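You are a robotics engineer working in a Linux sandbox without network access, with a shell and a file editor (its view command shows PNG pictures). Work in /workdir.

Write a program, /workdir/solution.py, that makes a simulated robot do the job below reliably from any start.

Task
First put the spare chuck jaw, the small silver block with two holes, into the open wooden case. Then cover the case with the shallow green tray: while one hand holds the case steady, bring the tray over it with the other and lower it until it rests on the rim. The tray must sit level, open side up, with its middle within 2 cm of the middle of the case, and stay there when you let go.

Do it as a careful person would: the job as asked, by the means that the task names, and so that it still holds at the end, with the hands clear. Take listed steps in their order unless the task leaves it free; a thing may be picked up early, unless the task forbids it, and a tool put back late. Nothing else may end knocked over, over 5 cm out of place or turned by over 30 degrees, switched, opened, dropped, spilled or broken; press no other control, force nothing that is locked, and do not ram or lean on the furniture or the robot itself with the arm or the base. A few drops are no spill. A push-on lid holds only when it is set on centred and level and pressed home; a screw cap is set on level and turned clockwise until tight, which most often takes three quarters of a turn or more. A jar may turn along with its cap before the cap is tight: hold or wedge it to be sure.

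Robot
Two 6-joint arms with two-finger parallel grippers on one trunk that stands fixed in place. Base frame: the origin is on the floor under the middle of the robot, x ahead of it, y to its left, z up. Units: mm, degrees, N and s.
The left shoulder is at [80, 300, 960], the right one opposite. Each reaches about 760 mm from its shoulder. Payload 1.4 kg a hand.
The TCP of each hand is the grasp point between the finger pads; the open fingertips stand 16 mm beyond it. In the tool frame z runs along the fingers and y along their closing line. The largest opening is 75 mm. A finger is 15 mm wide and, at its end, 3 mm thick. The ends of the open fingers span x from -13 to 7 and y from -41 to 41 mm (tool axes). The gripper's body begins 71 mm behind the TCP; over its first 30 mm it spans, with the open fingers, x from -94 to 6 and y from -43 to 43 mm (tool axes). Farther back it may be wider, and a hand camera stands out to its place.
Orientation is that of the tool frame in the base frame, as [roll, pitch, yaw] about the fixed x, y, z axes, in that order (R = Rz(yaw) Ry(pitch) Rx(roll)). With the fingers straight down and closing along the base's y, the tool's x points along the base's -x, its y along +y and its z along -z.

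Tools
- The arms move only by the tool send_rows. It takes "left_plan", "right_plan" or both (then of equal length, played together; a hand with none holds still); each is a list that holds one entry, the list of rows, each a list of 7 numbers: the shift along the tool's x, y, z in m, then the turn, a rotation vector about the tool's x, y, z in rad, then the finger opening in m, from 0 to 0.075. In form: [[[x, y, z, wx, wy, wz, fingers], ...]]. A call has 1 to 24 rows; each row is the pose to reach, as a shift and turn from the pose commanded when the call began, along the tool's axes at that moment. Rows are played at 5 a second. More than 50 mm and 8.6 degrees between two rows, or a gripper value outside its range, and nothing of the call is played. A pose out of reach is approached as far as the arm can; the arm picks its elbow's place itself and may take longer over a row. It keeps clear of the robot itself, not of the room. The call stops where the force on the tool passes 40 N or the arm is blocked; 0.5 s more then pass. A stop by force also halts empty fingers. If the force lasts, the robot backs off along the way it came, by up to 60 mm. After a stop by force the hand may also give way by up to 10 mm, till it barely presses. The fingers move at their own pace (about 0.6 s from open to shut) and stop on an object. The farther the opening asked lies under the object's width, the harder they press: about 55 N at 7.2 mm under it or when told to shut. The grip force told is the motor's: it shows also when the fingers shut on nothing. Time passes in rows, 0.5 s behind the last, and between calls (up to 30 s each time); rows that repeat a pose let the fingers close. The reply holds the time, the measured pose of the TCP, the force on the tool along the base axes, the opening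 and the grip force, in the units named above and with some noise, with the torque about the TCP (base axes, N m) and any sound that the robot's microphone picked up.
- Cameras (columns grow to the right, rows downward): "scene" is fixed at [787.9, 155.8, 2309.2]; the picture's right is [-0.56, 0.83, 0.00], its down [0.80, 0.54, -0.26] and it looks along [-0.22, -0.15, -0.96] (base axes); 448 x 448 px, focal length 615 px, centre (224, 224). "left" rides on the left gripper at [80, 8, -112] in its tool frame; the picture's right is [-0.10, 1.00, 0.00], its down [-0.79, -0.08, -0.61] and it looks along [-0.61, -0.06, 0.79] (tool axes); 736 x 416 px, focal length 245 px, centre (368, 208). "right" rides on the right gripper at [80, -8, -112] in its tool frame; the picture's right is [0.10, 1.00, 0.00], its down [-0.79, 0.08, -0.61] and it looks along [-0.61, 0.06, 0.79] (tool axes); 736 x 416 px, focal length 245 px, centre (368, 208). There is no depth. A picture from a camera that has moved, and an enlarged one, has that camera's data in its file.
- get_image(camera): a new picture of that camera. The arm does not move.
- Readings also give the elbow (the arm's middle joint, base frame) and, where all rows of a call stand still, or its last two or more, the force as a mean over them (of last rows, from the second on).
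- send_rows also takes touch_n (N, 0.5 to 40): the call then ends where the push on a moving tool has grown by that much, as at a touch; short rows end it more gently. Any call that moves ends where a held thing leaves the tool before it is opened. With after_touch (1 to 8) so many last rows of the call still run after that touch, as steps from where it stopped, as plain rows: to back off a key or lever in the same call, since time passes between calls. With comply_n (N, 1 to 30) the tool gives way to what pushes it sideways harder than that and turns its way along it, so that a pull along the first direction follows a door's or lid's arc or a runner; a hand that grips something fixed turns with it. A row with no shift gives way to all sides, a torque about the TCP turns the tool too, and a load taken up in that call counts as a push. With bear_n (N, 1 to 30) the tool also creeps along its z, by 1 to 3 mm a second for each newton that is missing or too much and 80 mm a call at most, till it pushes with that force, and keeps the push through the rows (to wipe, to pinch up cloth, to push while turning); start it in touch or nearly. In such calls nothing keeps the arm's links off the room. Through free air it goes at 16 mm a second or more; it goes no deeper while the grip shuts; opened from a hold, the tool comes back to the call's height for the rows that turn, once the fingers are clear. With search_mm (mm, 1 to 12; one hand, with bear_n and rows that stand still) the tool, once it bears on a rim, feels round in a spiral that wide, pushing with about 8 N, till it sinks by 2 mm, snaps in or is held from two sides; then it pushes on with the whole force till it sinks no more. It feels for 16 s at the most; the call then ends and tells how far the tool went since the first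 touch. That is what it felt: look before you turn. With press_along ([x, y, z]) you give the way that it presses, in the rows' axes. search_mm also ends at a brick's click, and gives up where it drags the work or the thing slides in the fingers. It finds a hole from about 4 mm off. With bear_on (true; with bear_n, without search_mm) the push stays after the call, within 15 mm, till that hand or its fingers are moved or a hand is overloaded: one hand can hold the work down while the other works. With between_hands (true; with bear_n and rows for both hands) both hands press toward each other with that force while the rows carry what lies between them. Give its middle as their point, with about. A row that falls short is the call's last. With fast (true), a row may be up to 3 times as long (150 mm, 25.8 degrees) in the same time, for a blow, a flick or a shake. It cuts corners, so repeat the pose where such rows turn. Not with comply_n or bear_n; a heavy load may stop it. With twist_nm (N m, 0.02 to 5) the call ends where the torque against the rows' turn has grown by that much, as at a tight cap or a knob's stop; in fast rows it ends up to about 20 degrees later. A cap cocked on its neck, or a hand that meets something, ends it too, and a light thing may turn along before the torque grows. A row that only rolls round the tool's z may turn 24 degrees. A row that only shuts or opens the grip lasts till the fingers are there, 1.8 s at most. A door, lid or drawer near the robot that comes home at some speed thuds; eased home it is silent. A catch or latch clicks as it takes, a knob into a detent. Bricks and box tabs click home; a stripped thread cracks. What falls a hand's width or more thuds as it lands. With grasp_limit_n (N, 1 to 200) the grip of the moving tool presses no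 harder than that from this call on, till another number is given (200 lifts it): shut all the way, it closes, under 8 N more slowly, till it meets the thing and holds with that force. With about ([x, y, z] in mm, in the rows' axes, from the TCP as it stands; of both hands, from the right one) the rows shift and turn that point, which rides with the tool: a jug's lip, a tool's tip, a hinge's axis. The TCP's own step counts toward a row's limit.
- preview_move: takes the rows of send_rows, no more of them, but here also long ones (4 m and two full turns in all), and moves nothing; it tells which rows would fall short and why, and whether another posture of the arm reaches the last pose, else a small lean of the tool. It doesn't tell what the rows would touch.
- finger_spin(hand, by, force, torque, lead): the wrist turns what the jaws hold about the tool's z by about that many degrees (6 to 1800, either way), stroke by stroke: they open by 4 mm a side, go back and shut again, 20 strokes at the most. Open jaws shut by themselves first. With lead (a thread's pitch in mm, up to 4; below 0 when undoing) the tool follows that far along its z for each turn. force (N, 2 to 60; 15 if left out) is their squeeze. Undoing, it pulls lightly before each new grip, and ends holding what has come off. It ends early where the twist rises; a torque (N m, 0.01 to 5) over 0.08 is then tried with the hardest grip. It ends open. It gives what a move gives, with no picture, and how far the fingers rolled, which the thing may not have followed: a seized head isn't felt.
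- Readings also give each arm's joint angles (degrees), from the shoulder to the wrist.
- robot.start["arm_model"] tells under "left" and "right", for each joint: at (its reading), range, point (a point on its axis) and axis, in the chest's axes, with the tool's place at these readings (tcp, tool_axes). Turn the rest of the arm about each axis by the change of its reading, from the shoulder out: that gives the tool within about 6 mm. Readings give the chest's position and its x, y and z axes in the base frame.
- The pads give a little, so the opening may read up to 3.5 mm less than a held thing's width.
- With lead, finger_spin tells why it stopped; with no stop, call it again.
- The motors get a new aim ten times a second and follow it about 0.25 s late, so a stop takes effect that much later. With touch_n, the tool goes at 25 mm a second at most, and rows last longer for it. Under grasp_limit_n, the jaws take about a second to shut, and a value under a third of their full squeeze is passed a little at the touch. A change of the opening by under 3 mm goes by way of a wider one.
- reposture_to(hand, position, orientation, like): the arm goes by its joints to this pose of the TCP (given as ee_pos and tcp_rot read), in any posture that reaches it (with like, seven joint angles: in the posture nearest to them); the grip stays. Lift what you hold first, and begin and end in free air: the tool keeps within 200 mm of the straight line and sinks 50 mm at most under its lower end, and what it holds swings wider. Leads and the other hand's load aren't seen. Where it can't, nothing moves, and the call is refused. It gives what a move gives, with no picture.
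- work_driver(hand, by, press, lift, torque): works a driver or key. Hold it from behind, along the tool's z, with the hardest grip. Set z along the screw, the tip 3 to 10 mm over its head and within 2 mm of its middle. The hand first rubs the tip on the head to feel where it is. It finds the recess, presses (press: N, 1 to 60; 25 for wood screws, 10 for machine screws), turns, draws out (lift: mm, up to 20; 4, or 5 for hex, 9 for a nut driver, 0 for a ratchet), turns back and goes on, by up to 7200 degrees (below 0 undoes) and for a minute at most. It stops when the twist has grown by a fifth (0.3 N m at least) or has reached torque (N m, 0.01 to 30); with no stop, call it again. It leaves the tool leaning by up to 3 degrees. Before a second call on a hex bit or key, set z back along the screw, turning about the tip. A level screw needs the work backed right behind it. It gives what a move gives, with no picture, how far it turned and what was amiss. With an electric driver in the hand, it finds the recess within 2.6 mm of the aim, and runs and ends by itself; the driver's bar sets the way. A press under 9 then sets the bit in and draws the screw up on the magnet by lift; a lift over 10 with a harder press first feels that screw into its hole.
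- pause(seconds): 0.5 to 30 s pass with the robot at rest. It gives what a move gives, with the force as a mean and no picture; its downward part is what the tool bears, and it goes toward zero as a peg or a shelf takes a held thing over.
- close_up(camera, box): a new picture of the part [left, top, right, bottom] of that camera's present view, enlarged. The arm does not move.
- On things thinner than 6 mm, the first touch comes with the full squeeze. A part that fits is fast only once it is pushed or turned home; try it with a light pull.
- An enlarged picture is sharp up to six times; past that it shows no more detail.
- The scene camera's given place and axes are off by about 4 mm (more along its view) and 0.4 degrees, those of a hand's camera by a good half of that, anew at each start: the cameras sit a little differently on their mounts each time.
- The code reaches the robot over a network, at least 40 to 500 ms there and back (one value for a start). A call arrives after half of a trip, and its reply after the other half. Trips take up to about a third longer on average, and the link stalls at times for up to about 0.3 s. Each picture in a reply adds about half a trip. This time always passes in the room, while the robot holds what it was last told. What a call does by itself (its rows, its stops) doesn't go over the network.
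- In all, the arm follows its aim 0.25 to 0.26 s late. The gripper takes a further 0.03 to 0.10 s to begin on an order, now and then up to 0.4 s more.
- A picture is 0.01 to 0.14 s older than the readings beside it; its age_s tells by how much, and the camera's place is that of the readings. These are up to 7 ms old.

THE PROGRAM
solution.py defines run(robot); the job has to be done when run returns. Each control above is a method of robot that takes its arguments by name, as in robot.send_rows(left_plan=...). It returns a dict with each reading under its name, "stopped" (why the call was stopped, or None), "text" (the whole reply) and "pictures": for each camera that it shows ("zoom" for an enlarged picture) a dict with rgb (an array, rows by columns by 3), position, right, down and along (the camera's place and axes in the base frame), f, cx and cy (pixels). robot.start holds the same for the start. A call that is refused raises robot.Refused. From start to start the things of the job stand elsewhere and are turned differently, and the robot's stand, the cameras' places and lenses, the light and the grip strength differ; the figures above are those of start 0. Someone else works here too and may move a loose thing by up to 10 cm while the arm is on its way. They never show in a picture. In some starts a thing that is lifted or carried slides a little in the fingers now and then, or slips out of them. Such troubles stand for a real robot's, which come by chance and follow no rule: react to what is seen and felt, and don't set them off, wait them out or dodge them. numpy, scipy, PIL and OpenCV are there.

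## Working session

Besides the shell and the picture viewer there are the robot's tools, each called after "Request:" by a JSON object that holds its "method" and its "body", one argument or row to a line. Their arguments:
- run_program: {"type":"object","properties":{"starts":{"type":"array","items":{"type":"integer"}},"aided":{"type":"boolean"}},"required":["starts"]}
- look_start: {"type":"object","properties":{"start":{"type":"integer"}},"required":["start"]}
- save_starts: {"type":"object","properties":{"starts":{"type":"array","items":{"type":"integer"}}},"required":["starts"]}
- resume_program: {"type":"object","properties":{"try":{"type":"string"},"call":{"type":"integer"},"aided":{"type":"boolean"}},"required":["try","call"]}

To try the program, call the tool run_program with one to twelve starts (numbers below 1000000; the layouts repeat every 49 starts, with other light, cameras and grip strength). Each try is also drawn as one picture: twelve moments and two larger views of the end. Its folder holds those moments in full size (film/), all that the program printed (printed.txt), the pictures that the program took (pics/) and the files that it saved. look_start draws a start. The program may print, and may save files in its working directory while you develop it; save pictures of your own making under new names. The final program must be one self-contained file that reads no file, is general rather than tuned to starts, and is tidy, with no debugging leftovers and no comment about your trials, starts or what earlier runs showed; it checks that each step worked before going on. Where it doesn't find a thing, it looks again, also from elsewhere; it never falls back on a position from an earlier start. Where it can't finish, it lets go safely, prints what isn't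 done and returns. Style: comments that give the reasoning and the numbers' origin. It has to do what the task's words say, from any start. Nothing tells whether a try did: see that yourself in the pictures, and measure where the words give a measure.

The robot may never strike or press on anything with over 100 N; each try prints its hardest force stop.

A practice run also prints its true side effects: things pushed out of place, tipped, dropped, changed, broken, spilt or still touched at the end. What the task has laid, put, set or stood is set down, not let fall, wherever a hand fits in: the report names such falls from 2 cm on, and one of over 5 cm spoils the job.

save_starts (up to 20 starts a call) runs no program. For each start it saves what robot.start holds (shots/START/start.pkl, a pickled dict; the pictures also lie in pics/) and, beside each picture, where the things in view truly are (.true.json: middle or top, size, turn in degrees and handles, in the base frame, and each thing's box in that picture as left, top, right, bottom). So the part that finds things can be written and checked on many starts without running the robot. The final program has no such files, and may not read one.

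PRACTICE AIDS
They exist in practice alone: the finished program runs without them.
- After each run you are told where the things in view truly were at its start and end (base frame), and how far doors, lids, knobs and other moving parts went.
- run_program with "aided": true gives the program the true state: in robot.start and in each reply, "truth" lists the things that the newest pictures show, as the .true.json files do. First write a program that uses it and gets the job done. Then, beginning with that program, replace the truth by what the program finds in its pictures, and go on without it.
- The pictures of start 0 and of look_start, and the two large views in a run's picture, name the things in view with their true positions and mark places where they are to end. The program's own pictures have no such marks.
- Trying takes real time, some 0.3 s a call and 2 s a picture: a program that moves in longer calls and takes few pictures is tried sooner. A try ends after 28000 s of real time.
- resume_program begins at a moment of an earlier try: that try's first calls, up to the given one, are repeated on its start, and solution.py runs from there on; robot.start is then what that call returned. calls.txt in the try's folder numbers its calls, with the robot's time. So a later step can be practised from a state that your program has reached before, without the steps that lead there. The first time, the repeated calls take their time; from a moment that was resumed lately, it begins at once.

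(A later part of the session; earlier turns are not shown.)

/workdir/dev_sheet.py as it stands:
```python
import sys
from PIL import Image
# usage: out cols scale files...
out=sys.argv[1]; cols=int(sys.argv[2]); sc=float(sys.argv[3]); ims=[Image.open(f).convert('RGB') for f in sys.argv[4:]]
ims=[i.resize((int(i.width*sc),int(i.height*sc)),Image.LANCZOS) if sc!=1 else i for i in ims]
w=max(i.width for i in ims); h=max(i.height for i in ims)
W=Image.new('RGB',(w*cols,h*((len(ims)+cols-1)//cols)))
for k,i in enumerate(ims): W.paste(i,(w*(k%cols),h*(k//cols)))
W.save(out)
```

Request:
{"method": "run_program", "body": {
  "starts": [21,23,28,29,30,31,34,36,37,44,47,58],
  "aided": true
}}

```text
start 21: the program ran to its end; ended at 156 s after 100 calls; force stops 0; side effects: none; picture: runs/012_start21/film.png
truly, at the start (base frame, mm): soft chuck jaw middle [574.0, -193.0, 820.0], turned -167.0 degrees; small wooden case middle [498.0, -34.0, 849.0], turned 86.0 degrees; finished parts tray middle [429.0, 348.0, 822.0], turned -90.0 degrees; deburrer switch middle [648.0, -240.0, 842.0], turned to -40.0 degrees (shut -40.0, open 40.0); parts scale tare button middle [664.0, 505.0, 819.0], slid to -0.0 (shut 0.0, open 2.0); deburring cone middle [740.0, -240.0, 918.0], turned to 0.0 degrees (shut 0.0, open 360.0); gauge slide middle [688.0, 55.0, 845.0], slid to 0.0 (shut 0.0, open 56.0); parts scale middle [750.0, 560.0, 809.0], turned -90.0 degrees
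truly, at the end (base frame, mm): soft chuck jaw middle [506.0, -48.0, 830.0], turned 177.0 degrees; small wooden case middle [498.0, -34.0, 849.0], turned 86.0 degrees; finished parts tray middle [502.0, -39.0, 920.0], turned 141.0 degrees; chip conveyor key middle [328.0, -759.0, 1073.0], slid to -0.0 (shut 0.0, open 3.0); lamp key middle [351.0, -759.0, 1073.0], slid to -0.0 (shut 0.0, open 3.0); coolant key middle [373.0, -759.0, 1073.0], slid to -0.0 (shut 0.0, open 3.0); door key middle [396.0, -759.0, 1073.0], slid to -0.0 (shut 0.0, open 3.0); chuck key middle [419.0, -759.0, 1073.0], slid to -0.0 (shut 0.0, open 3.0); drives on key middle [458.0, -761.0, 1065.0], slid to -0.0 (shut 0.0, open 3.0); deburrer switch middle [648.0, -240.0, 842.0], turned to -40.0 degrees (shut -40.0, open 40.0)
truly, parts that move: deburrer switch turns from -40 (shut) to 40 (open) degrees: -40 at the start, -40 to -40 on the way, -40 at the end; parts scale tare button slides from 0 (shut) to 2 (open) mm: -0 at the start, -0 to -0 on the way, -0 at the end; deburring cone turns from 0 (shut) to 360 (open) degrees: 0 at the start, 0 to 0 on the way, 0 at the end; gauge slide slides from 0 (shut) to 56 (open) mm: 0 at the start, 0 to 0 on the way, 0 at the end; home key slides from 0 (shut) to 3 (open) mm: -0 at the start, -0 to -0 on the way, -0 at the end; chip conveyor key slides from 0 (shut) to 3 (open) mm: -0 at the start, -0 to -0 on the way, -0 at the end; lamp key slides from 0 (shut) to 3 (open) mm: -0 at the start, -0 to -0 on the way, -0 at the end; coolant key slides from 0 (shut) to 3 (open) mm: -0 at the start, -0 to -0 on the way, -0 at the end
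Done: the jaw is in the case and the tray rests on the rim, 4 mm from the middle.

start 23: the program ran to its end; ended at 189 s after 123 calls; force stops 1, the hardest at 40 N; side effects: small case was pushed out of place; picture: runs/012_start23/film.png
truly, at the start (base frame, mm): soft chuck jaw middle [610.0, -56.0, 820.0], turned -112.0 degrees; small wooden case middle [401.0, 82.0, 849.0], turned -78.0 degrees; finished parts tray middle [407.0, 494.0, 822.0], turned -90.0 degrees; deburrer switch middle [598.0, -190.0, 842.0], turned to -40.0 degrees (shut -40.0, open 40.0); gauge slide middle [638.0, 105.0, 845.0], slid to 0.0 (shut 0.0, open 56.0); deburring cone middle [690.0, -190.0, 918.0], turned to 0.0 degrees (shut 0.0, open 360.0); parts scale tare button middle [614.0, 555.0, 819.0], slid to -0.0 (shut 0.0, open 2.0); chip brush middle [795.0, 380.0, 808.0], turned -92.0 degrees; sponge middle [780.0, 153.0, 816.0]; parts scale middle [700.0, 610.0, 809.0], turned -90.0 degrees
truly, at the end (base frame, mm): soft chuck jaw middle [443.0, 34.0, 830.0], turned -157.0 degrees; small wooden case middle [437.0, 28.0, 849.0], turned -68.0 degrees; finished parts tray middle [440.0, 20.0, 920.0], turned 147.0 degrees; deburrer switch middle [598.0, -190.0, 842.0], turned to -40.0 degrees (shut -40.0, open 40.0); deburring cone middle [690.0, -190.0, 918.0], turned to 0.0 degrees (shut 0.0, open 360.0); parts scale tare button middle [614.0, 555.0, 819.0], slid to -0.0 (shut 0.0, open 2.0)
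truly, parts that move: deburrer switch turns from -40 (shut) to 40 (open) degrees: -40 at the start, -40 to -40 on the way, -40 at the end; gauge slide slides from 0 (shut) to 56 (open) mm: 0 at the start, 0 to 0 on the way, 0 at the end; deburring cone turns from 0 (shut) to 360 (open) degrees: 0 at the start, 0 to 0 on the way, 0 at the end; parts scale tare button slides from 0 (shut) to 2 (open) mm: -0 at the start, -0 to -0 on the way, -0 at the end; lamp key slides from 0 (shut) to 3 (open) mm: -0 at the start, -0 to -0 on the way, -0 at the end; chip conveyor key slides from 0 (shut) to 3 (open) mm: -0 at the start, -0 to -0 on the way, -0 at the end; home key slides from 0 (shut) to 3 (open) mm: -0 at the start, -0 to -0 on the way, -0 at the end; panel key on its tie wire turns from 0 (shut) to 6 (open) degrees: 0 at the start, 0 to 0 on the way, 0 at the end
Setback: the right hand met something on its way in.
Setback: the right hand was stopped: stopped in row 2 (right hand): the force on the tool passed its limit at 40 N (the readings are from after the stop); the commanded pose is now the measured one.
Done: the jaw is in the case and the tray rests on the rim, 5 mm from the middle.

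start 28: the program ran to its end; ended at 194 s after 112 calls; force stops 0; side effects: none; picture: runs/012_start28/film.png
truly, at the start (base frame, mm): soft chuck jaw middle [481.0, -91.0, 820.0], turned -130.0 degrees; small wooden case middle [431.0, 190.0, 849.0], turned 86.0 degrees; finished parts tray middle [438.0, 543.0, 822.0], turned -90.0 degrees; deburrer switch middle [548.0, -190.0, 842.0], turned to -40.0 degrees (shut -40.0, open 40.0); deburring cone middle [640.0, -190.0, 918.0], turned to 0.0 degrees (shut 0.0, open 360.0); gauge slide middle [588.0, 105.0, 845.0], slid to 0.0 (shut 0.0, open 56.0); parts scale tare button middle [564.0, 555.0, 819.0], slid to -0.0 (shut 0.0, open 2.0); sponge middle [730.0, 188.0, 816.0]; chip brush middle [745.0, 380.0, 808.0], turned -92.0 degrees; parts scale middle [650.0, 610.0, 809.0], turned -90.0 degrees
truly, at the end (base frame, mm): small wooden case middle [432.0, 190.0, 849.0], turned 87.0 degrees; finished parts tray middle [429.0, 190.0, 920.0], turned -124.0 degrees; chuck key middle [319.0, -709.0, 1073.0], slid to -0.0 (shut 0.0, open 3.0); drives on key middle [358.0, -711.0, 1065.0], slid to -0.0 (shut 0.0, open 3.0); way oil key middle [374.0, -730.0, 1176.0], slid to -0.0 (shut 0.0, open 3.0); deburrer switch middle [548.0, -190.0, 842.0], turned to -40.0 degrees (shut -40.0, open 40.0); parts scale tare button middle [564.0, 555.0, 819.0], slid to -0.0 (shut 0.0, open 2.0); deburring cone middle [640.0, -190.0, 918.0], turned to 0.0 degrees (shut 0.0, open 360.0)
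truly, parts that move: deburrer switch turns from -40 (shut) to 40 (open) degrees: -40 at the start, -40 to -40 on the way, -40 at the end; deburring cone turns from 0 (shut) to 360 (open) degrees: 0 at the start, 0 to 0 on the way, 0 at the end; gauge slide slides from 0 (shut) to 56 (open) mm: 0 at the start, 0 to 0 on the way, 0 at the end; parts scale tare button slides from 0 (shut) to 2 (open) mm: -0 at the start, -0 to -0 on the way, -0 at the end; home key slides from 0 (shut) to 3 (open) mm: -0 at the start, -0 to -0 on the way, -0 at the end; feed dial turns from -60 (shut) to 60 (open) degrees: 60 at the start, 60 to 60 on the way, 60 at the end; panel key on its tie wire turns from 0 (shut) to 6 (open) degrees: 0 at the start, 0 to 0 on the way, 0 at the end; counter zero key slides from 0 (shut) to 3 (open) mm: -0 at the start, -0 to -0 on the way, -0 at the end
Setback: the jaw has been moved.
Done: the jaw is in the case and the tray rests on the rim, 3 mm from the middle.

start 29: the program ran to its end; ended at 158 s after 103 calls; force stops 0; side effects: none; picture: runs/012_start29/film.png
truly, at the start (base frame, mm): soft chuck jaw middle [477.0, -84.0, 820.0], turned -172.0 degrees; small wooden case middle [468.0, 111.0, 849.0], turned 13.0 degrees; finished parts tray middle [406.0, 425.0, 822.0], turned -90.0 degrees; deburrer switch middle [598.0, -190.0, 842.0], turned to -40.0 degrees (shut -40.0, open 40.0); gauge slide middle [638.0, 105.0, 845.0], slid to 0.0 (shut 0.0, open 56.0); deburring cone middle [690.0, -190.0, 918.0], turned to 0.0 degrees (shut 0.0, open 360.0); parts scale tare button middle [614.0, 555.0, 819.0], slid to -0.0 (shut 0.0, open 2.0); chip brush middle [795.0, 380.0, 808.0], turned -92.0 degrees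; sponge middle [780.0, 166.0, 816.0]; parts scale middle [700.0, 610.0, 809.0], turned -90.0 degrees
truly, at the end (base frame, mm): small wooden case middle [469.0, 110.0, 849.0], turned 12.0 degrees; finished parts tray middle [471.0, 110.0, 920.0], turned 132.0 degrees; lamp key middle [301.0, -709.0, 1073.0], slid to -0.0 (shut 0.0, open 3.0); coolant key middle [323.0, -709.0, 1073.0], slid to -0.0 (shut 0.0, open 3.0); door key middle [346.0, -709.0, 1073.0], slid to -0.0 (shut 0.0, open 3.0); chuck key middle [369.0, -709.0, 1073.0], slid to -0.0 (shut 0.0, open 3.0); drives on key middle [408.0, -711.0, 1065.0], slid to -0.0 (shut 0.0, open 3.0); way oil key middle [424.0, -730.0, 1176.0], slid to -0.0 (shut 0.0, open 3.0); deburrer switch middle [598.0, -190.0, 842.0], turned to -40.0 degrees (shut -40.0, open 40.0)
truly, parts that move: deburrer switch turns from -40 (shut) to 40 (open) degrees: -40 at the start, -40 to -40 on the way, -40 at the end; gauge slide slides from 0 (shut) to 56 (open) mm: 0 at the start, 0 to 0 on the way, 0 at the end; deburring cone turns from 0 (shut) to 360 (open) degrees: 0 at the start, 0 to 0 on the way, 0 at the end; parts scale tare button slides from 0 (shut) to 2 (open) mm: -0 at the start, -0 to -0 on the way, -0 at the end; lamp key slides from 0 (shut) to 3 (open) mm: -0 at the start, -0 to -0 on the way, -0 at the end; coolant key slides from 0 (shut) to 3 (open) mm: -0 at the start, -0 to -0 on the way, -0 at the end; door key slides from 0 (shut) to 3 (open) mm: -0 at the start, -0 to -0 on the way, -0 at the end; chuck key slides from 0 (shut) to 3 (open) mm: -0 at the start, -0 to -0 on the way, -0 at the end
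Done: the jaw is in the case and the tray rests on the rim, 1 mm from the middle.

start 30: the program ran to its end; ended at 187 s after 118 calls; force stops 0; side effects: none; picture: runs/012_start30/film.png
truly, at the start (base frame, mm): soft chuck jaw middle [612.0, -32.0, 820.0], turned -108.0 degrees; small wooden case middle [443.0, 145.0, 849.0], turned -107.0 degrees; finished parts tray middle [434.0, 465.0, 822.0], turned -90.0 degrees; deburrer switch middle [598.0, -140.0, 842.0], turned to -40.0 degrees (shut -40.0, open 40.0); deburring cone middle [690.0, -140.0, 918.0], turned to 0.0 degrees (shut 0.0, open 360.0); gauge slide middle [638.0, 155.0, 845.0], slid to 0.0 (shut 0.0, open 56.0); parts scale tare button middle [614.0, 605.0, 819.0], slid to -0.0 (shut 0.0, open 2.0)
truly, at the end (base frame, mm): soft chuck jaw middle [411.0, 112.0, 830.0], turned -105.0 degrees; small wooden case middle [441.0, 145.0, 849.0], turned -108.0 degrees; finished parts tray middle [451.0, 146.0, 920.0], turned 130.0 degrees; deburrer switch middle [598.0, -140.0, 842.0], turned to -40.0 degrees (shut -40.0, open 40.0); deburring cone middle [690.0, -140.0, 918.0], turned to 0.0 degrees (shut 0.0, open 360.0)
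truly, parts that move: deburrer switch turns from -40 (shut) to 40 (open) degrees: -40 at the start, -40 to -40 on the way, -40 at the end; deburring cone turns from 0 (shut) to 360 (open) degrees: 0 at the start, 0 to 0 on the way, 0 at the end; gauge slide slides from 0 (shut) to 56 (open) mm: 0 at the start, 0 to 0 on the way, 0 at the end; parts scale tare button slides from 0 (shut) to 2 (open) mm: -0 at the start, -0 to -0 on the way, -0 at the end; press ram slides from 0 (shut) to 40 (open) mm: -0 at the start, -0 to -0 on the way, -0 at the end
Setback: what the right hand carried has slipped out.
Done: the jaw is in the case and the tray rests on the rim, 10 mm from the middle.

start 31: the program ran to its end; ended at 753 s after 528 calls; force stops 0; side effects: none; picture: runs/012_start31/film.png
truly, at the start (base frame, mm): soft chuck jaw middle [460.0, -272.0, 820.0], turned 8.0 degrees; small wooden case middle [562.0, -95.0, 849.0], turned -68.0 degrees; finished parts tray middle [582.0, 254.0, 822.0], turned -90.0 degrees; deburrer switch middle [698.0, -190.0, 842.0], turned to -40.0 degrees (shut -40.0, open 40.0); gauge slide middle [738.0, 105.0, 845.0], slid to 0.0 (shut 0.0, open 56.0); deburring cone middle [790.0, -190.0, 918.0], turned to 0.0 degrees (shut 0.0, open 360.0); parts scale tare button middle [714.0, 555.0, 819.0], slid to -0.0 (shut 0.0, open 2.0)
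truly, at the end (base frame, mm): soft chuck jaw middle [554.0, -106.0, 830.0], turned 24.0 degrees; small wooden case middle [567.0, -100.0, 849.0], turned -66.0 degrees; finished parts tray middle [477.0, 265.0, 822.0], turned -96.0 degrees; deburrer switch middle [698.0, -190.0, 842.0], turned to -40.0 degrees (shut -40.0, open 40.0); deburring cone middle [790.0, -190.0, 918.0], turned to 0.0 degrees (shut 0.0, open 360.0); gauge slide middle [738.0, 105.0, 845.0], slid to 0.0 (shut 0.0, open 56.0); sponge middle [880.0, -23.0, 816.0]
truly, parts that move: deburrer switch turns from -40 (shut) to 40 (open) degrees: -40 at the start, -40 to -40 on the way, -40 at the end; gauge slide slides from 0 (shut) to 56 (open) mm: 0 at the start, 0 to 0 on the way, 0 at the end; deburring cone turns from 0 (shut) to 360 (open) degrees: 0 at the start, 0 to 0 on the way, 0 at the end; parts scale tare button slides from 0 (shut) to 2 (open) mm: -0 at the start, -0 to -0 on the way, -0 at the end; feed dial turns from -60 (shut) to 60 (open) degrees: 60 at the start, 60 to 60 on the way, 60 at the end; home key slides from 0 (shut) to 3 (open) mm: -0 at the start, -0 to -0 on the way, -0 at the end; chip conveyor key slides from 0 (shut) to 3 (open) mm: -0 at the start, -0 to -0 on the way, -0 at the end; lamp key slides from 0 (shut) to 3 (open) mm: -0 at the start, -0 to -0 on the way, -0 at the end
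Setback: what the right hand carried has slipped out.
Setback: the left hand found no free way.
Setback: the left hand found no free way.
Setback: the left hand found no free way.
Setback: what the left hand carried has slipped out.
Setback: the left hand found no free way.
Setback: the left hand found no free way.
Setback: the left hand found no free way.
Setback: what the left hand carried has slipped out.
Setback: the left hand found no free way.
Setback: the left hand found no free way.
Setback: the left hand found no free way.
Not done: the tray is not on the case.

start 34: the program ran to its end; ended at 80 s after 50 calls; force stops 0; side effects: none; picture: runs/012_start34/film.png
truly, at the start (base frame, mm): soft chuck jaw middle [624.0, -67.0, 820.0], turned 84.0 degrees; small wooden case middle [485.0, 108.0, 849.0], turned 171.0 degrees; finished parts tray middle [424.0, 484.0, 822.0], turned -90.0 degrees; deburrer switch middle [648.0, -190.0, 842.0], turned to -40.0 degrees (shut -40.0, open 40.0); gauge slide middle [688.0, 105.0, 845.0], slid to 0.0 (shut 0.0, open 56.0); deburring cone middle [740.0, -190.0, 918.0], turned to 0.0 degrees (shut 0.0, open 360.0); parts scale tare button middle [664.0, 555.0, 819.0], slid to -0.0 (shut 0.0, open 2.0)
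truly, at the end (base frame, mm): soft chuck jaw middle [676.0, -34.0, 820.0], turned 85.0 degrees; small wooden case middle [489.0, 115.0, 849.0], turned 174.0 degrees; finished parts tray middle [424.0, 484.0, 822.0], turned -90.0 degrees; deburrer switch middle [648.0, -190.0, 842.0], turned to -40.0 degrees (shut -40.0, open 40.0); deburring cone middle [740.0, -190.0, 918.0], turned to 0.0 degrees (shut 0.0, open 360.0)
truly, parts that move: deburrer switch turns from -40 (shut) to 40 (open) degrees: -40 at the start, -40 to -40 on the way, -40 at the end; gauge slide slides from 0 (shut) to 56 (open) mm: 0 at the start, 0 to 0 on the way, 0 at the end; deburring cone turns from 0 (shut) to 360 (open) degrees: 0 at the start, 0 to 0 on the way, 0 at the end; parts scale tare button slides from 0 (shut) to 2 (open) mm: -0 at the start, -0 to -0 on the way, -0 at the end
Setback: the right hand met something on its way in.
Setback: the jaw has been moved.
Setback: there is no room for a hand at the jaw.
Setback: there is no room for a hand at the jaw.
Setback: there is no room for a hand at the jaw.
Setback: there is no room for a hand at the jaw.
Setback: there is no room for a hand at the jaw.
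Setback: there is no room for a hand at the jaw.
Setback: there is no room for a hand at the jaw.
Setback: there is no room for a hand at the jaw.
Setback: there is no room for a hand at the jaw.
Setback: there is no room for a hand at the jaw.
Not done: the jaw is not in the case, nor the tray on it.

start 36: the program ran to its end; ended at 162 s after 101 calls; force stops 0; side effects: none; picture: runs/012_start36/film.png
truly, at the start (base frame, mm): soft chuck jaw middle [428.0, 11.0, 820.0], turned 13.0 degrees; small wooden case middle [540.0, 152.0, 849.0], turned -180.0 degrees; finished parts tray middle [537.0, 531.0, 822.0], turned -90.0 degrees; deburrer switch middle [648.0, -190.0, 842.0], turned to -40.0 degrees (shut -40.0, open 40.0); gauge slide middle [688.0, 105.0, 845.0], slid to 0.0 (shut 0.0, open 56.0); deburring cone middle [740.0, -190.0, 918.0], turned to 0.0 degrees (shut 0.0, open 360.0); parts scale tare button middle [664.0, 555.0, 819.0], slid to -0.0 (shut 0.0, open 2.0); sponge middle [830.0, 192.0, 816.0]
truly, at the end (base frame, mm): small wooden case middle [540.0, 152.0, 849.0], turned -180.0 degrees; finished parts tray middle [544.0, 151.0, 920.0], turned 146.0 degrees; sponge middle [830.0, 192.0, 816.0]; deburrer switch middle [648.0, -190.0, 842.0], turned to -40.0 degrees (shut -40.0, open 40.0); chip brush middle [845.0, 380.0, 808.0], turned -92.0 degrees; parts scale tare button middle [664.0, 555.0, 819.0], slid to -0.0 (shut 0.0, open 2.0); deburring cone middle [740.0, -190.0, 918.0], turned to 0.0 degrees (shut 0.0, open 360.0); faced tube middle [955.0, 80.0, 949.0], turned -100.0 degrees; press ram middle [970.0, 380.0, 1013.0], slid to -0.0 (shut 0.0, open 40.0); parts scale middle [750.0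, 610.0, 809.0], turned -90.0 degrees
truly, parts that move: deburrer switch turns from -40 (shut) to 40 (open) degrees: -40 at the start, -40 to -40 on the way, -40 at the end; gauge slide slides from 0 (shut) to 56 (open) mm: 0 at the start, 0 to 0 on the way, 0 at the end; deburring cone turns from 0 (shut) to 360 (open) degrees: 0 at the start, 0 to 0 on the way, 0 at the end; parts scale tare button slides from 0 (shut) to 2 (open) mm: -0 at the start, -0 to -0 on the way, -0 at the end; press ram slides from 0 (shut) to 40 (open) mm: -0 at the start, -0 to -0 on the way, -0 at the end; press lever turns from 0 (shut) to 70 (open) degrees: -0 at the start, -0 to -0 on the way, -0 at the end
Setback: the left hand found no free way.
Setback: the left hand found no free way.
Setback: the left hand found no free way.
Setback: the left hand found no free way.
Setback: the left hand found no free way.
Setback: the left hand found no free way.
Setback: the left hand found no free way.
Setback: the left hand found no free way.
Setback: the left hand found no free way.
Setback: the left hand found no free way.
Not done: the tray is not on the case.

start 37: the program ran to its end; ended at 148 s after 103 calls; force stops 0; side effects: none; picture: runs/012_start37/film.png
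truly, at the start (base frame, mm): soft chuck jaw middle [619.0, -302.0, 820.0], turned -22.0 degrees; small wooden case middle [492.0, -36.0, 849.0], turned -3.0 degrees; finished parts tray middle [493.0, 296.0, 822.0], turned -90.0 degrees; deburrer switch middle [648.0, -240.0, 842.0], turned to -40.0 degrees (shut -40.0, open 40.0); parts scale tare button middle [664.0, 505.0, 819.0], slid to -0.0 (shut 0.0, open 2.0); deburring cone middle [740.0, -240.0, 918.0], turned to 0.0 degrees (shut 0.0, open 360.0); gauge slide middle [688.0, 55.0, 845.0], slid to 0.0 (shut 0.0, open 56.0); parts scale middle [750.0, 560.0, 809.0], turned -90.0 degrees
truly, at the end (base frame, mm): soft chuck jaw middle [505.0, -37.0, 830.0], turned -3.0 degrees; small wooden case middle [492.0, -36.0, 849.0], turned -3.0 degrees; finished parts tray middle [494.0, -35.0, 920.0], turned 144.0 degrees; deburrer switch middle [648.0, -240.0, 842.0], turned to -40.0 degrees (shut -40.0, open 40.0)
truly, parts that move: deburrer switch turns from -40 (shut) to 40 (open) degrees: -40 at the start, -40 to -40 on the way, -40 at the end; parts scale tare button slides from 0 (shut) to 2 (open) mm: -0 at the start, -0 to -0 on the way, -0 at the end; deburring cone turns from 0 (shut) to 360 (open) degrees: 0 at the start, 0 to 0 on the way, 0 at the end; gauge slide slides from 0 (shut) to 56 (open) mm: 0 at the start, 0 to 0 on the way, 0 at the end
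Done: the jaw is in the case and the tray rests on the rim, 4 mm from the middle.

start 44: the program ran to its end; ended at 165 s after 111 calls; force stops 0; side effects: none; picture: runs/012_start44/film.png
truly, at the start (base frame, mm): soft chuck jaw middle [626.0, -266.0, 820.0], turned -30.0 degrees; small wooden case middle [493.0, -97.0, 849.0], turned 0.0 degrees; finished parts tray middle [444.0, 244.0, 822.0], turned -90.0 degrees; deburrer switch middle [648.0, -340.0, 842.0], turned to -40.0 degrees (shut -40.0, open 40.0); deburring cone middle [740.0, -340.0, 918.0], turned to 0.0 degrees (shut 0.0, open 360.0); parts scale middle [750.0, 460.0, 809.0], turned -90.0 degrees; gauge slide middle [688.0, -45.0, 845.0], slid to 0.0 (shut 0.0, open 56.0)
truly, at the end (base frame, mm): soft chuck jaw middle [495.0, -98.0, 830.0], turned -13.0 degrees; small wooden case middle [493.0, -97.0, 849.0], turned 1.0 degrees; finished parts tray middle [495.0, -96.0, 920.0], turned -34.0 degrees; deburrer switch middle [648.0, -340.0, 842.0], turned to -40.0 degrees (shut -40.0, open 40.0)
truly, parts that move: deburrer switch turns from -40 (shut) to 40 (open) degrees: -40 at the start, -40 to -40 on the way, -40 at the end; deburring cone turns from 0 (shut) to 360 (open) degrees: 0 at the start, 0 to 0 on the way, 0 at the end; gauge slide slides from 0 (shut) to 56 (open) mm: 0 at the start, 0 to 0 on the way, 0 at the end; parts scale tare button slides from 0 (shut) to 2 (open) mm: -0 at the start, -0 to -0 on the way, -0 at the end
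Done: the jaw is in the case and the tray rests on the rim, 2 mm from the middle.

start 47: the program ran to its end; ended at 217 s after 133 calls; force stops 0; side effects: none; picture: runs/012_start47/film.png
truly, at the start (base frame, mm): soft chuck jaw middle [564.0, -142.0, 820.0], turned 65.0 degrees; small wooden case middle [540.0, 149.0, 849.0], turned -180.0 degrees; finished parts tray middle [430.0, 455.0, 822.0], turned -90.0 degrees; deburrer switch middle [648.0, -190.0, 842.0], turned to -40.0 degrees (shut -40.0, open 40.0); gauge slide middle [688.0, 105.0, 845.0], slid to 0.0 (shut 0.0, open 56.0); deburring cone middle [740.0, -190.0, 918.0], turned to 0.0 degrees (shut 0.0, open 360.0); parts scale tare button middle [664.0, 555.0, 819.0], slid to -0.0 (shut 0.0, open 2.0)
truly, at the end (base frame, mm): small wooden case middle [540.0, 150.0, 849.0], turned -180.0 degrees; finished parts tray middle [543.0, 150.0, 920.0], turned 150.0 degrees; home key middle [305.0, -709.0, 1073.0], slid to -0.0 (shut 0.0, open 3.0); chip conveyor key middle [328.0, -709.0, 1073.0], slid to -0.0 (shut 0.0, open 3.0); lamp key middle [351.0, -709.0, 1073.0], slid to -0.0 (shut 0.0, open 3.0); coolant key middle [373.0, -709.0, 1073.0], slid to -0.0 (shut 0.0, open 3.0); panel key on its tie wire middle [310.0, -718.0, 1119.0], turned to 0.0 degrees (shut 0.0, open 6.0); door key middle [396.0, -709.0, 1073.0], slid to -0.0 (shut 0.0, open 3.0); chuck key middle [419.0, -709.0, 1073.0], slid to -0.0 (shut 0.0, open 3.0); drives on key middle [458.0, -711.0, 1065.0], slid to -0.0 (shut 0.0, open 3.0); way oil key middle [474.0, -730.0, 1176.0], slid to -0.0 (shut 0.0, open 3.0)
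truly, parts that move: deburrer switch turns from -40 (shut) to 40 (open) degrees: -40 at the start, -40 to -40 on the way, -40 at the end; gauge slide slides from 0 (shut) to 56 (open) mm: 0 at the start, 0 to 0 on the way, 0 at the end; deburring cone turns from 0 (shut) to 360 (open) degrees: 0 at the start, 0 to 0 on the way, 0 at the end; parts scale tare button slides from 0 (shut) to 2 (open) mm: -0 at the start, -0 to -0 on the way, -0 at the end; home key slides from 0 (shut) to 3 (open) mm: -0 at the start, -0 to -0 on the way, -0 at the end; chip conveyor key slides from 0 (shut) to 3 (open) mm: -0 at the start, -0 to -0 on the way, -0 at the end; lamp key slides from 0 (shut) to 3 (open) mm: -0 at the start, -0 to -0 on the way, -0 at the end; coolant key slides from 0 (shut) to 3 (open) mm: -0 at the start, -0 to -0 on the way, -0 at the end
Done: the jaw is in the case and the tray rests on the rim, 2 mm from the middle.

start 58: the program ran to its end; ended at 235 s after 156 calls; force stops 0; side effects: none; picture: runs/012_start58/film.png
truly, at the start (base frame, mm): soft chuck jaw middle [507.0, -85.0, 820.0], turned 79.0 degrees; small wooden case middle [376.0, 103.0, 849.0], turned 13.0 degrees; finished parts tray middle [355.0, 490.0, 822.0], turned -90.0 degrees; deburrer switch middle [548.0, -140.0, 842.0], turned to -40.0 degrees (shut -40.0, open 40.0); gauge slide middle [588.0, 155.0, 845.0], slid to 0.0 (shut 0.0, open 56.0); deburring cone middle [640.0, -140.0, 918.0], turned to 0.0 degrees (shut 0.0, open 360.0); parts scale tare button middle [564.0, 605.0, 819.0], slid to -0.0 (shut 0.0, open 2.0); sponge middle [730.0, 185.0, 816.0]; chip brush middle [745.0, 430.0, 808.0], turned -92.0 degrees; parts scale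 middle [650.0, 660.0, 809.0], turned -90.0 degrees
truly, at the end (base frame, mm): small wooden case middle [376.0, 106.0, 849.0], turned 13.0 degrees; finished parts tray middle [375.0, 106.0, 920.0], turned 162.0 degrees; door key middle [296.0, -659.0, 1073.0], slid to -0.0 (shut 0.0, open 3.0); coolant key middle [273.0, -659.0, 1073.0], slid to -0.0 (shut 0.0, open 3.0); chuck key middle [319.0, -659.0, 1073.0], slid to -0.0 (shut 0.0, open 3.0); drives on key middle [358.0, -661.0, 1065.0], slid to -0.0 (shut 0.0, open 3.0); way oil key middle [374.0, -680.0, 1176.0], slid to -0.0 (shut 0.0, open 3.0); deburrer switch middle [548.0, -140.0, 842.0], turned to -39.6 degrees (shut -40.0, open 40.0); deburring cone middle [640.0, -140.0, 918.0], turned to 0.0 degrees (shut 0.0, open 360.0)
truly, parts that move: deburrer switch turns from -40 (shut) to 40 (open) degrees: -40 at the start, -40 to -39.6 on the way, -39.6 at the end; gauge slide slides from 0 (shut) to 56 (open) mm: 0 at the start, 0 to 0 on the way, 0 at the end; deburring cone turns from 0 (shut) to 360 (open) degrees: 0 at the start, 0 to 0 on the way, 0 at the end; parts scale tare button slides from 0 (shut) to 2 (open) mm: -0 at the start, -0 to -0 on the way, -0 at the end; lamp key slides from 0 (shut) to 3 (open) mm: -0 at the start, -0 to -0 on the way, -0 at the end; door key slides from 0 (shut) to 3 (open) mm: -0 at the start, -0 to -0 on the way, -0 at the end; coolant key slides from 0 (shut) to 3 (open) mm: -0 at the start, -0 to -0 on the way, -0 at the end; chuck key slides from 0 (shut) to 3 (open) mm: -0 at the start, -0 to -0 on the way, -0 at the end
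Setback: what the right hand carried has slipped out.
Setback: what the left hand carried has slipped out.
Done: the jaw is in the case and the tray rests on the rim, 2 mm from the middle.
```

```bash
cd /workdir; cut -c1-175 runs/012_start23/log.txt | head -75
```

```text
  t1.4 l n4  at [399.9 297.4 953.6] err [ 0.8  0.7  6.1  0.1 -1.   0.1] F [-4.4 -0.5 -3.1] w 75.0  
  t2.9 r n4  at [ 397.1 -299.3  949.7] err [ 1.9 -0.1  5.1  0.  -1.1 -0. ] F [ 0.2  0.3 -2.4] w 75.0  
  t6.2 l n13  at [ 144.2  534.4 1041.5] err [ 1.3  0.5 -1.5  0.2  0.4 -0.7] F [1.2 2.2 1.4] w 75.0  
  travel left lack -8 [[0, 1], [13, 7], 11] cpu 0.1
  t8.3 r n7  at [ 294.4 -386.7 1043.5] err [ 0.5  1.2 -3.5 -0.   0.4 -0.4] F [ 3.  -0.6  3.2] w 75.0  
  travel right lack -14 [[0, 1], [7, 7], 13] cpu 0.0
jaw candidate [78. 32. 40.] True 0.89 [609.3 -58.3] 70
  survey {'case': ([402.0, 78.0, 800.0], 12), 'tray': ([409.0, 487.0, 800.0], 90), 'jaw': ([609.0, -58.0, 800.0], 70)}
jaw plan 0.7672914036346731 right 66.0 (array([-22. ,   0.6,  29.2]), np.float64(9.0)) None
  t16.4 r n19  at [ 418.1  -19.5 1003.4] err [-2.5  2.7 -3.2  0.3  1.   1. ] F [-6.  -2.4 -2.1] w 66.0  
  travel right lack -34 [[18, 17], [19, 18], 28] cpu 0.1
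  sight right case True share 0.91 seen 632 d 16.9 a 5.1 match 0.96 cal [ -0.4 -16.5  -4.9  -2.3   2.9  -3.2]
  confirm case covers 1.00 overlap 0.95 seen 912 shift 0.0
  t19.2 r n8  at [587.8 -95.1 879.4] err [-1.6 -4.1 -4.8 -0.7  0.6 -0.9] F [-2.1 -2.   1.5] w 66.0  
  travel right lack -5 [[7, 14], [8, 18], 21] cpu 0.1
hand sees jaw [(0.44, array([612.5, -53.4]), 70)] [609.3 -58.3] 70.0
  t21.0 r n4 T at [595.  -94.8 872.4] err [-3.7  4.1 -3.6  0.   0.5  0.5] F [-8.7 -4.5  0.2] w 66.0  
  t22.5 r n4 T at [597.5 -92.7 870.1] err [-3.8  5.2 -8.6 -0.   0.7  0.7] F [-2.5 -4.2  4.5] w 66.0  
  t23.9 r n4 T at [600.6 -83.6 864. ] err [-5.8 -2.5 -5.7 -0.4  1.7  0.2] F [ 5.4 -2.3  5.1] w 65.7  
  t25.5 r n5 T at [601.3 -81.9 857. ] err [-3.7 -0.7 -7.1 -0.8  1.   0.1] F [-6.  -5.8  3.9] w 65.7  
  t27.1 r n4 T at [604.7 -81.9 854.7] err [ -5.1   1.9 -11.1  -0.9   1.3   0.1] F [0.8 0.1 0. ] w 66.0 stopped in row 4 (right hand): the force on the tool changed by as much 
  t28.8 r n5 T at [604.9 -81.1 852.8] err [ -4.4   2.2 -11.9  -0.8   1.2   0.2] F [-2.5 -2.   2. ] w 66.0  
  t29.8 r n2  at [604.2 -81.9 852.7] err [-1.6 -2.2  7.1  0.1 -0.   0.1] F [5.5 1.3 3.4] w 66.0  
Setback: the right hand met something on its way in.
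  t31.2 r n4 T at [594.4 -86.4 852.6] err [ 3.7 -0.6  9.1  0.3 -1.   0.2] F [7.3 1.8 1. ] w 66.0  
  t32.9 r n5 T at [587.2 -90.7 856.9] err [ 7.4  0.8  9.8  1.2 -2.2 -0.3] F [-1.   0.  -2.9] w 66.0  
  t34.5 r n5 T at [590.8 -92.9 878. ] err [-0.7 -0.8 -4.7  0.1  0.4 -0.2] F [4.8 2.6 0.7] w 66.0  
  t35.5 r n2  at [590.5 -94.6 874.8] err [-1.1  0.2 -0.2 -0.2  0.1 -0.1] F [12.1  4.1  0.8] w 66.0  
  t38.9 r n13  at [ 310.2 -298.8 1041.2] err [-0.2 -1.2 -1.2 -0.7  1.4 -0.9] F [ 3.4 -0.2  3.7] w 66.0  
  travel right lack 0 [[1, 2], [13, 18], 28] cpu 0.1
jaw candidate [78. 32. 40.] True 0.89 [609.3 -58.3] 70
  survey {'case': ([438.0, 24.0, 800.0], 22), 'tray': ([409.0, 487.0, 800.0], 90), 'jaw': ([609.0, -58.0, 800.0], 70)}
jaw plan 0.32069877406341296 right 46.0 (array([-22.,   0.,  26.]), np.float64(0.0)) None
  t45.6 r n13  at [ 598.3 -115.1  937. ] err [ 0.1 10.  -1.4  0.2 -0.3  1.4] F [ 1.5 -0.3 -0.3] w 45.9  
  t46.9 r n3  at [ 591.7 -106.2  868.4] err [-0.1 -0.7  0.2 -0.2  0.4 -0.2] F [ 1.4 -0.4  2.7] w 45.9  
  travel right lack -2 [[14, 0], [16, 18], 6] cpu 0.1
hand sees jaw [(0.39, array([614. , -58.2]), 70)] [609.3 -58.3] 70.0
  t48.6 r n4 T at [596.7 -98.8 859.9] err [-1.7 -1.2 -1.2 -0.   0.3 -0.4] F [-6.9 -2.  -1.5] w 45.9  
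  t50.1 r n4 T at [595.8 -94.6 847.7] err [ 2.7  0.9  1.2  0.  -0.6 -0.2] F [-8.9 -2.9 -1.3] w 45.9  
  t51.5 r n4 T at [604.6 -86.  840.9] err [-2.9 -1.6 -1.4 -0.2  0.4 -0. ] F [-14.1  -4.8  -0.6] w 45.9  
  t53.0 r n4 T at [603.2 -81.9 827.2] err [ 2.   0.8  2.2 -0.1 -0.2 -0. ] F [3.7 1.2 1.1] w 45.9  
  t54.1 r n2 T at [605.8 -79.1 827.5] err [ 0.7  0.2 -1.5 -0.1 -0.   0. ] F [-13.6  -5.5  -1.1] w 45.9  
  t55.1 r n1  at [609.8 -77.8 831.3] err [-4.  -1.3 -3.8 -0.   0.7  0.2] F [10.3  2.   4.2] w 31.8  
  t56.4 r n3  at [614.6 -77.1 857.2] err [-4.7 -0.6  6.1 -0.5  1.9  0. ] F [-37.2 -12.6  -3.3] w 31.8  ["right hand out of reach, approached as far as the arm can: row 3 (row 
  t58.4 r n9  at [598.4 -83.2 824.8] err [ -4.4  -0.4 179.8   4.3 -15.   -0.1] F [ 5.5  1.3 -0.3] w 31.8 stopped in row 2 (right hand): the force on the tool passed its limit 
  travel right lack -4 [[0, 0], [22, 18], 10] cpu 0.5
Setback: the right hand was stopped: stopped in row 2 (right hand): the force on the tool passed its limit at 40 N (the readings are from after the stop); the commanded pose i
  t61.4 r n9  at [583.4 -91.2 970.6] err [ 1.7  3.9  0.3  1.  -0.2  0.5] F [ 2.4  1.6 -0.8] w 31.8  
  t67.7 r n25  at [ 293.5 -384.4 1027.1] err [ 1.4 -1.1 12.9 -2.  -0.  -0.8] F [ 1.8 -0.4 -1.7] w 31.8  
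  travel right lack 0 [[5, 12], [34, 18], 28] cpu 0.6
  truth jaw centre [319.0, -376.0, 1014.0] yaw 163.0 tilt 13 | est [ 310.  -389.6 1012.2] yaw -18.8 tilt 11.2
  survey {'case': ([438.0, 24.0, 800.0], 22), 'tray': ([409.0, 487.0, 800.0], 90)}
  t70.1 r n5  at [ 292.  -383.9  970.5] err [ 1.5 -0.5 -1.2 -0.3 -0.2  0.2] F [ 3.6 -0.9  0.1] w 31.8  
  t75.6 r n24  at [420.6   8.3 952.5] err [-0.7  8.6  6.8  2.1  0.1  0.5] F [-4.8 -5.9 -4. ] w 31.8  
  travel right lack -2 [[23, 12], [29, 18], 28] cpu 0.2
  truth jaw centre [439.0, 19.0, 937.0] yaw -157.0 tilt 4 | est [439.1  15.  940.9] yaw 21.2 tilt 2.2
  truth jaw centre [440.0, 19.0, 937.0] yaw -157.0 tilt 4 | est [439.1  15.  940.9] yaw 21.2 tilt 2.2
  sight right case True share 0.99 seen 408 d 7.4 a 3.4 match 0.96 cal [  4.3 -16.9 -12.9  -1.5   4.2  -2.3]
  confirm case covers 0.75 overlap 0.95 seen 708 shift 0.2
  t77.1 r n2  at [420.2  17.2 950.5] err [-0.2 -0.3  8.9  1.3 -1.1 -0.9] F [ 4.4  3.6 -2.2] w 31.8  
  t78.1 r n2  at [419.9  16.9 962.2] err [ 0.  -0.  -2.9 -0.1  0.3 -0. ] F [ 4.5  4.6 -1.4] w 31.8  
  t79.5 r n4 T at [420.3  16.8 954.6] err [-0.4  0.1 -4.4 -0.2  0.5  0. ] F [ 2.3  2.2 -0.7] w 31.8  
  t81.0 r n4 T at [420.2  17.3 948.1] err [-0.2 -0.4 -5.5 -0.4  0.5  0.1] F [-0.4  0.7  0.3] w 31.8  
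  t82.4 r n4 T at [420.1  16.9 937.3] err [-0.2  0.  -1.2 -0.2  0.1  0.1] F [ 0.9 -0.2 -0.2] w 31.8  
  t83.9 r n4 T at [421.1  17.7 924.6] err [-1.2 -0.8  0.7 -0.2 -0.1  0.1] F [-3.1 -2.2 -2.7] w 31.8  
  t85.3 r n4 T at [419.9  17.4 912.8] err [ 0.1 -0.5 -0.2 -0.1 -0.1  0. ] F [1.1 1.2 0. ] w 31.8  
  t86.7 r n4 T at [420.   17.6 901.5] err [-0.1 -0.7 -0.7  0.1  0.   0. ] F [ 0.   0.  -1.1] w 31.8  
  t88.2 r n4 T at [419.7  16.9 889.2] err [0.2 0.  0.3 0.1 0.1 0.1] F [ 0.   0.1 -0.3] w 31.8  
  t89.6 r n4 T at [420.1  16.9 877.4] err [-0.1 -0.  -0.2 -0.   0.2  0.1] F [-0.8  0.2 -1. ] w 31.8  
  t91.1 r n4 T at [421.   18.8 865.6] err [-1.  -1.9 -0.2 -0.  -0.2 -0. ] F [-0.4 -0.2  1.7] w 31.8  
  t92.5 r n4 T at [420.3  17.5 853.6] err [-0.4 -0.6 -0.  -0.1 -0.1  0.1] F [0.8 0.4 0.3] w 31.8  
  t94.0 r n4 T at [419.9  16.4 842.3] err [-0.   0.5 -0.7 -0.  -0.1  0.1] F [-0.8 -0.1 -1.1] w 31.8  
  t95.4 r n4 T at [423.4  20.1 838.7] err [-3.4 -3.2 -8.3 -0.6  0.9 -0.4] F [-2.9 -2.6  3.6] w 31.8  
  t96.8 r n4 T at [424.8  21.3 838.3] err [ -4.9  -4.4 -11.6  -1.1   1.4  -0.4] F [-1.2  1.1  7.9] w 31.8  
  t97.9 r n2  at [425.2  21.2 839.4] err [-0.4  0.1 14.7 -0.  -0.  -0. ] F [-0.5  0.   0.1] w 31.8  
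```

View /workdir/runs/012_start23/film.png

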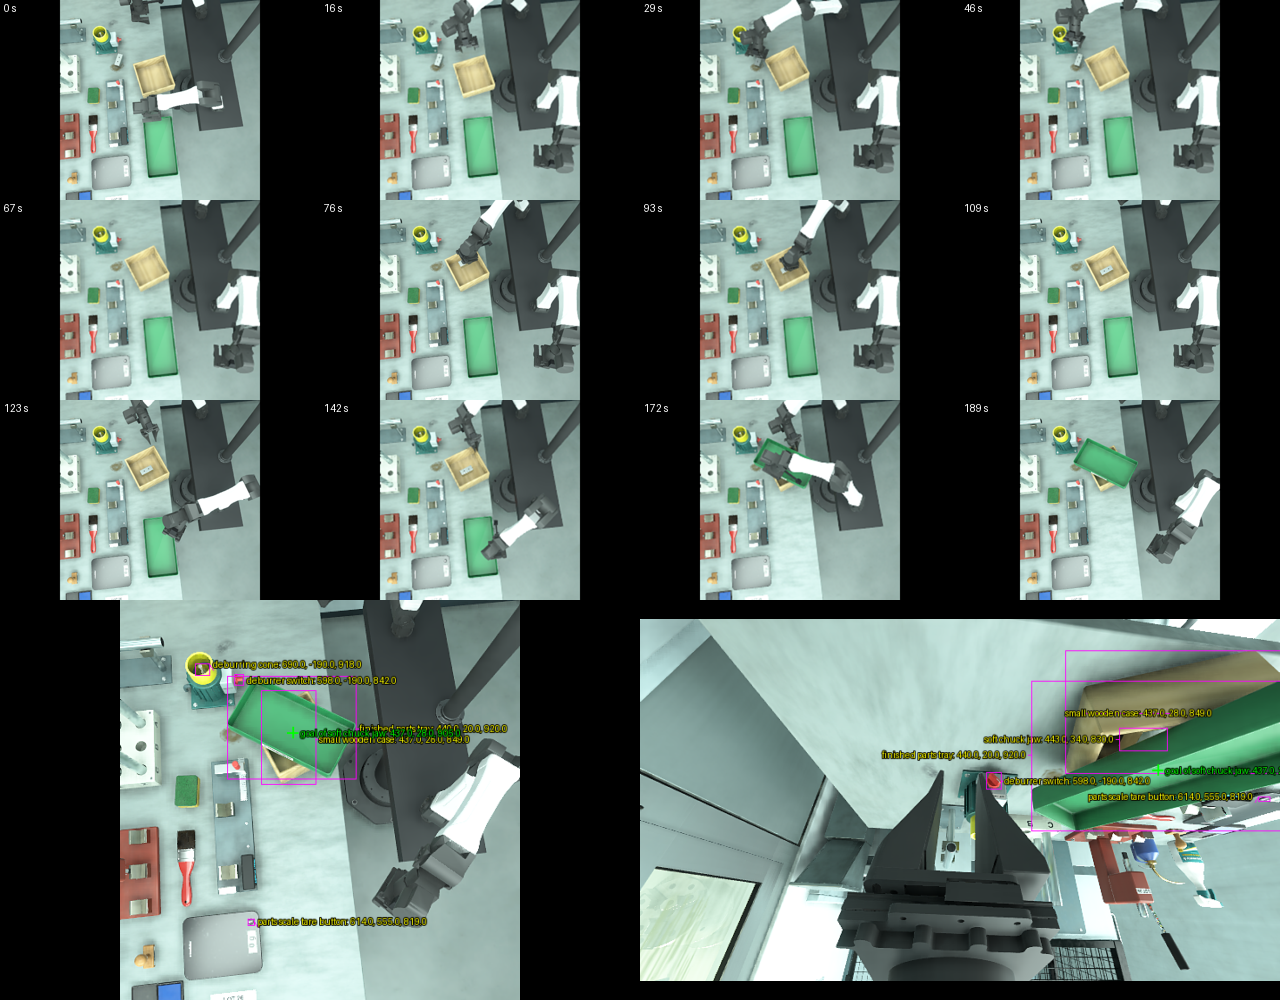

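```bash
cd /workdir && ls runs/012_start23/pics | grep png | head -30 | tr '\n' ' '; ls runs/012_start23/film; head -20 runs/012_start23/calls.txt | cut -c1-150; ls runs/012_start23
```

```text
000_left.png 000_right.png 000_scene.png 006_scene.png 007_zoom.png 010_scene.png 011_right.png 013_right.png 029_scene.png 030_zoom.png 034_right.png 049_scene.png 053_scene.png 054_right.png 081_right.png 083_scene.png 085_scene.png 086_left.png 088_scene.png 089_left.png 091_scene.png 092_right.png 101_scene.png 102_left.png 112_left.png 117_left.png 118_zoom.png 126_zoom.png 142_scene.png 143_zoom.png 00_0s.png
01_16s.png
02_29s.png
03_46s.png
04_67s.png
05_76s.png
06_93s.png
07_109s.png
08_123s.png
09_142s.png
10_172s.png
11_189s.png
1 1.4 s send_rows
2 2.9 s send_rows
3 6.2 s send_rows
4 8.3 s send_rows
5 8.4 s get_image
6 11.0 s close_up
7 16.4 s send_rows
8 16.6 s get_image
9 16.8 s get_image
10 19.2 s send_rows
11 19.3 s get_image
12 21.0 s send_rows
13 22.5 s send_rows
14 23.9 s send_rows
15 25.5 s send_rows
16 27.1 s send_rows
17 28.8 s send_rows
18 29.8 s send_rows
19 31.2 s send_rows
20 32.9 s send_rows
calls.txt
film
film.png
log.txt
pics
printed.txt
solution.py
v01.pkl
v02.pkl
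v03.pkl
v04.pkl
v05.pkl
v06.pkl
v07.pkl
v08.pkl
v09.pkl
v10.pkl
v11.pkl
v12.pkl
v13.pkl
v14.pkl
v15.pkl
v16.pkl
v17.pkl
v18.pkl
v19.pkl
v20.pkl
v21.pkl
v22.pkl
v23.pkl
v24.pkl
v25.pkl
v26.pkl
v27.pkl
v28.pkl
```

```bash
cd /workdir/runs/012_start23 && python3 ../../dev_sheet.py ../../pics/s.png 3 1 pics/011_right.png pics/013_right.png pics/034_right.png pics/010_scene.png film/02_29s.png pics/029_scene.png
```

```text
(no output)
```

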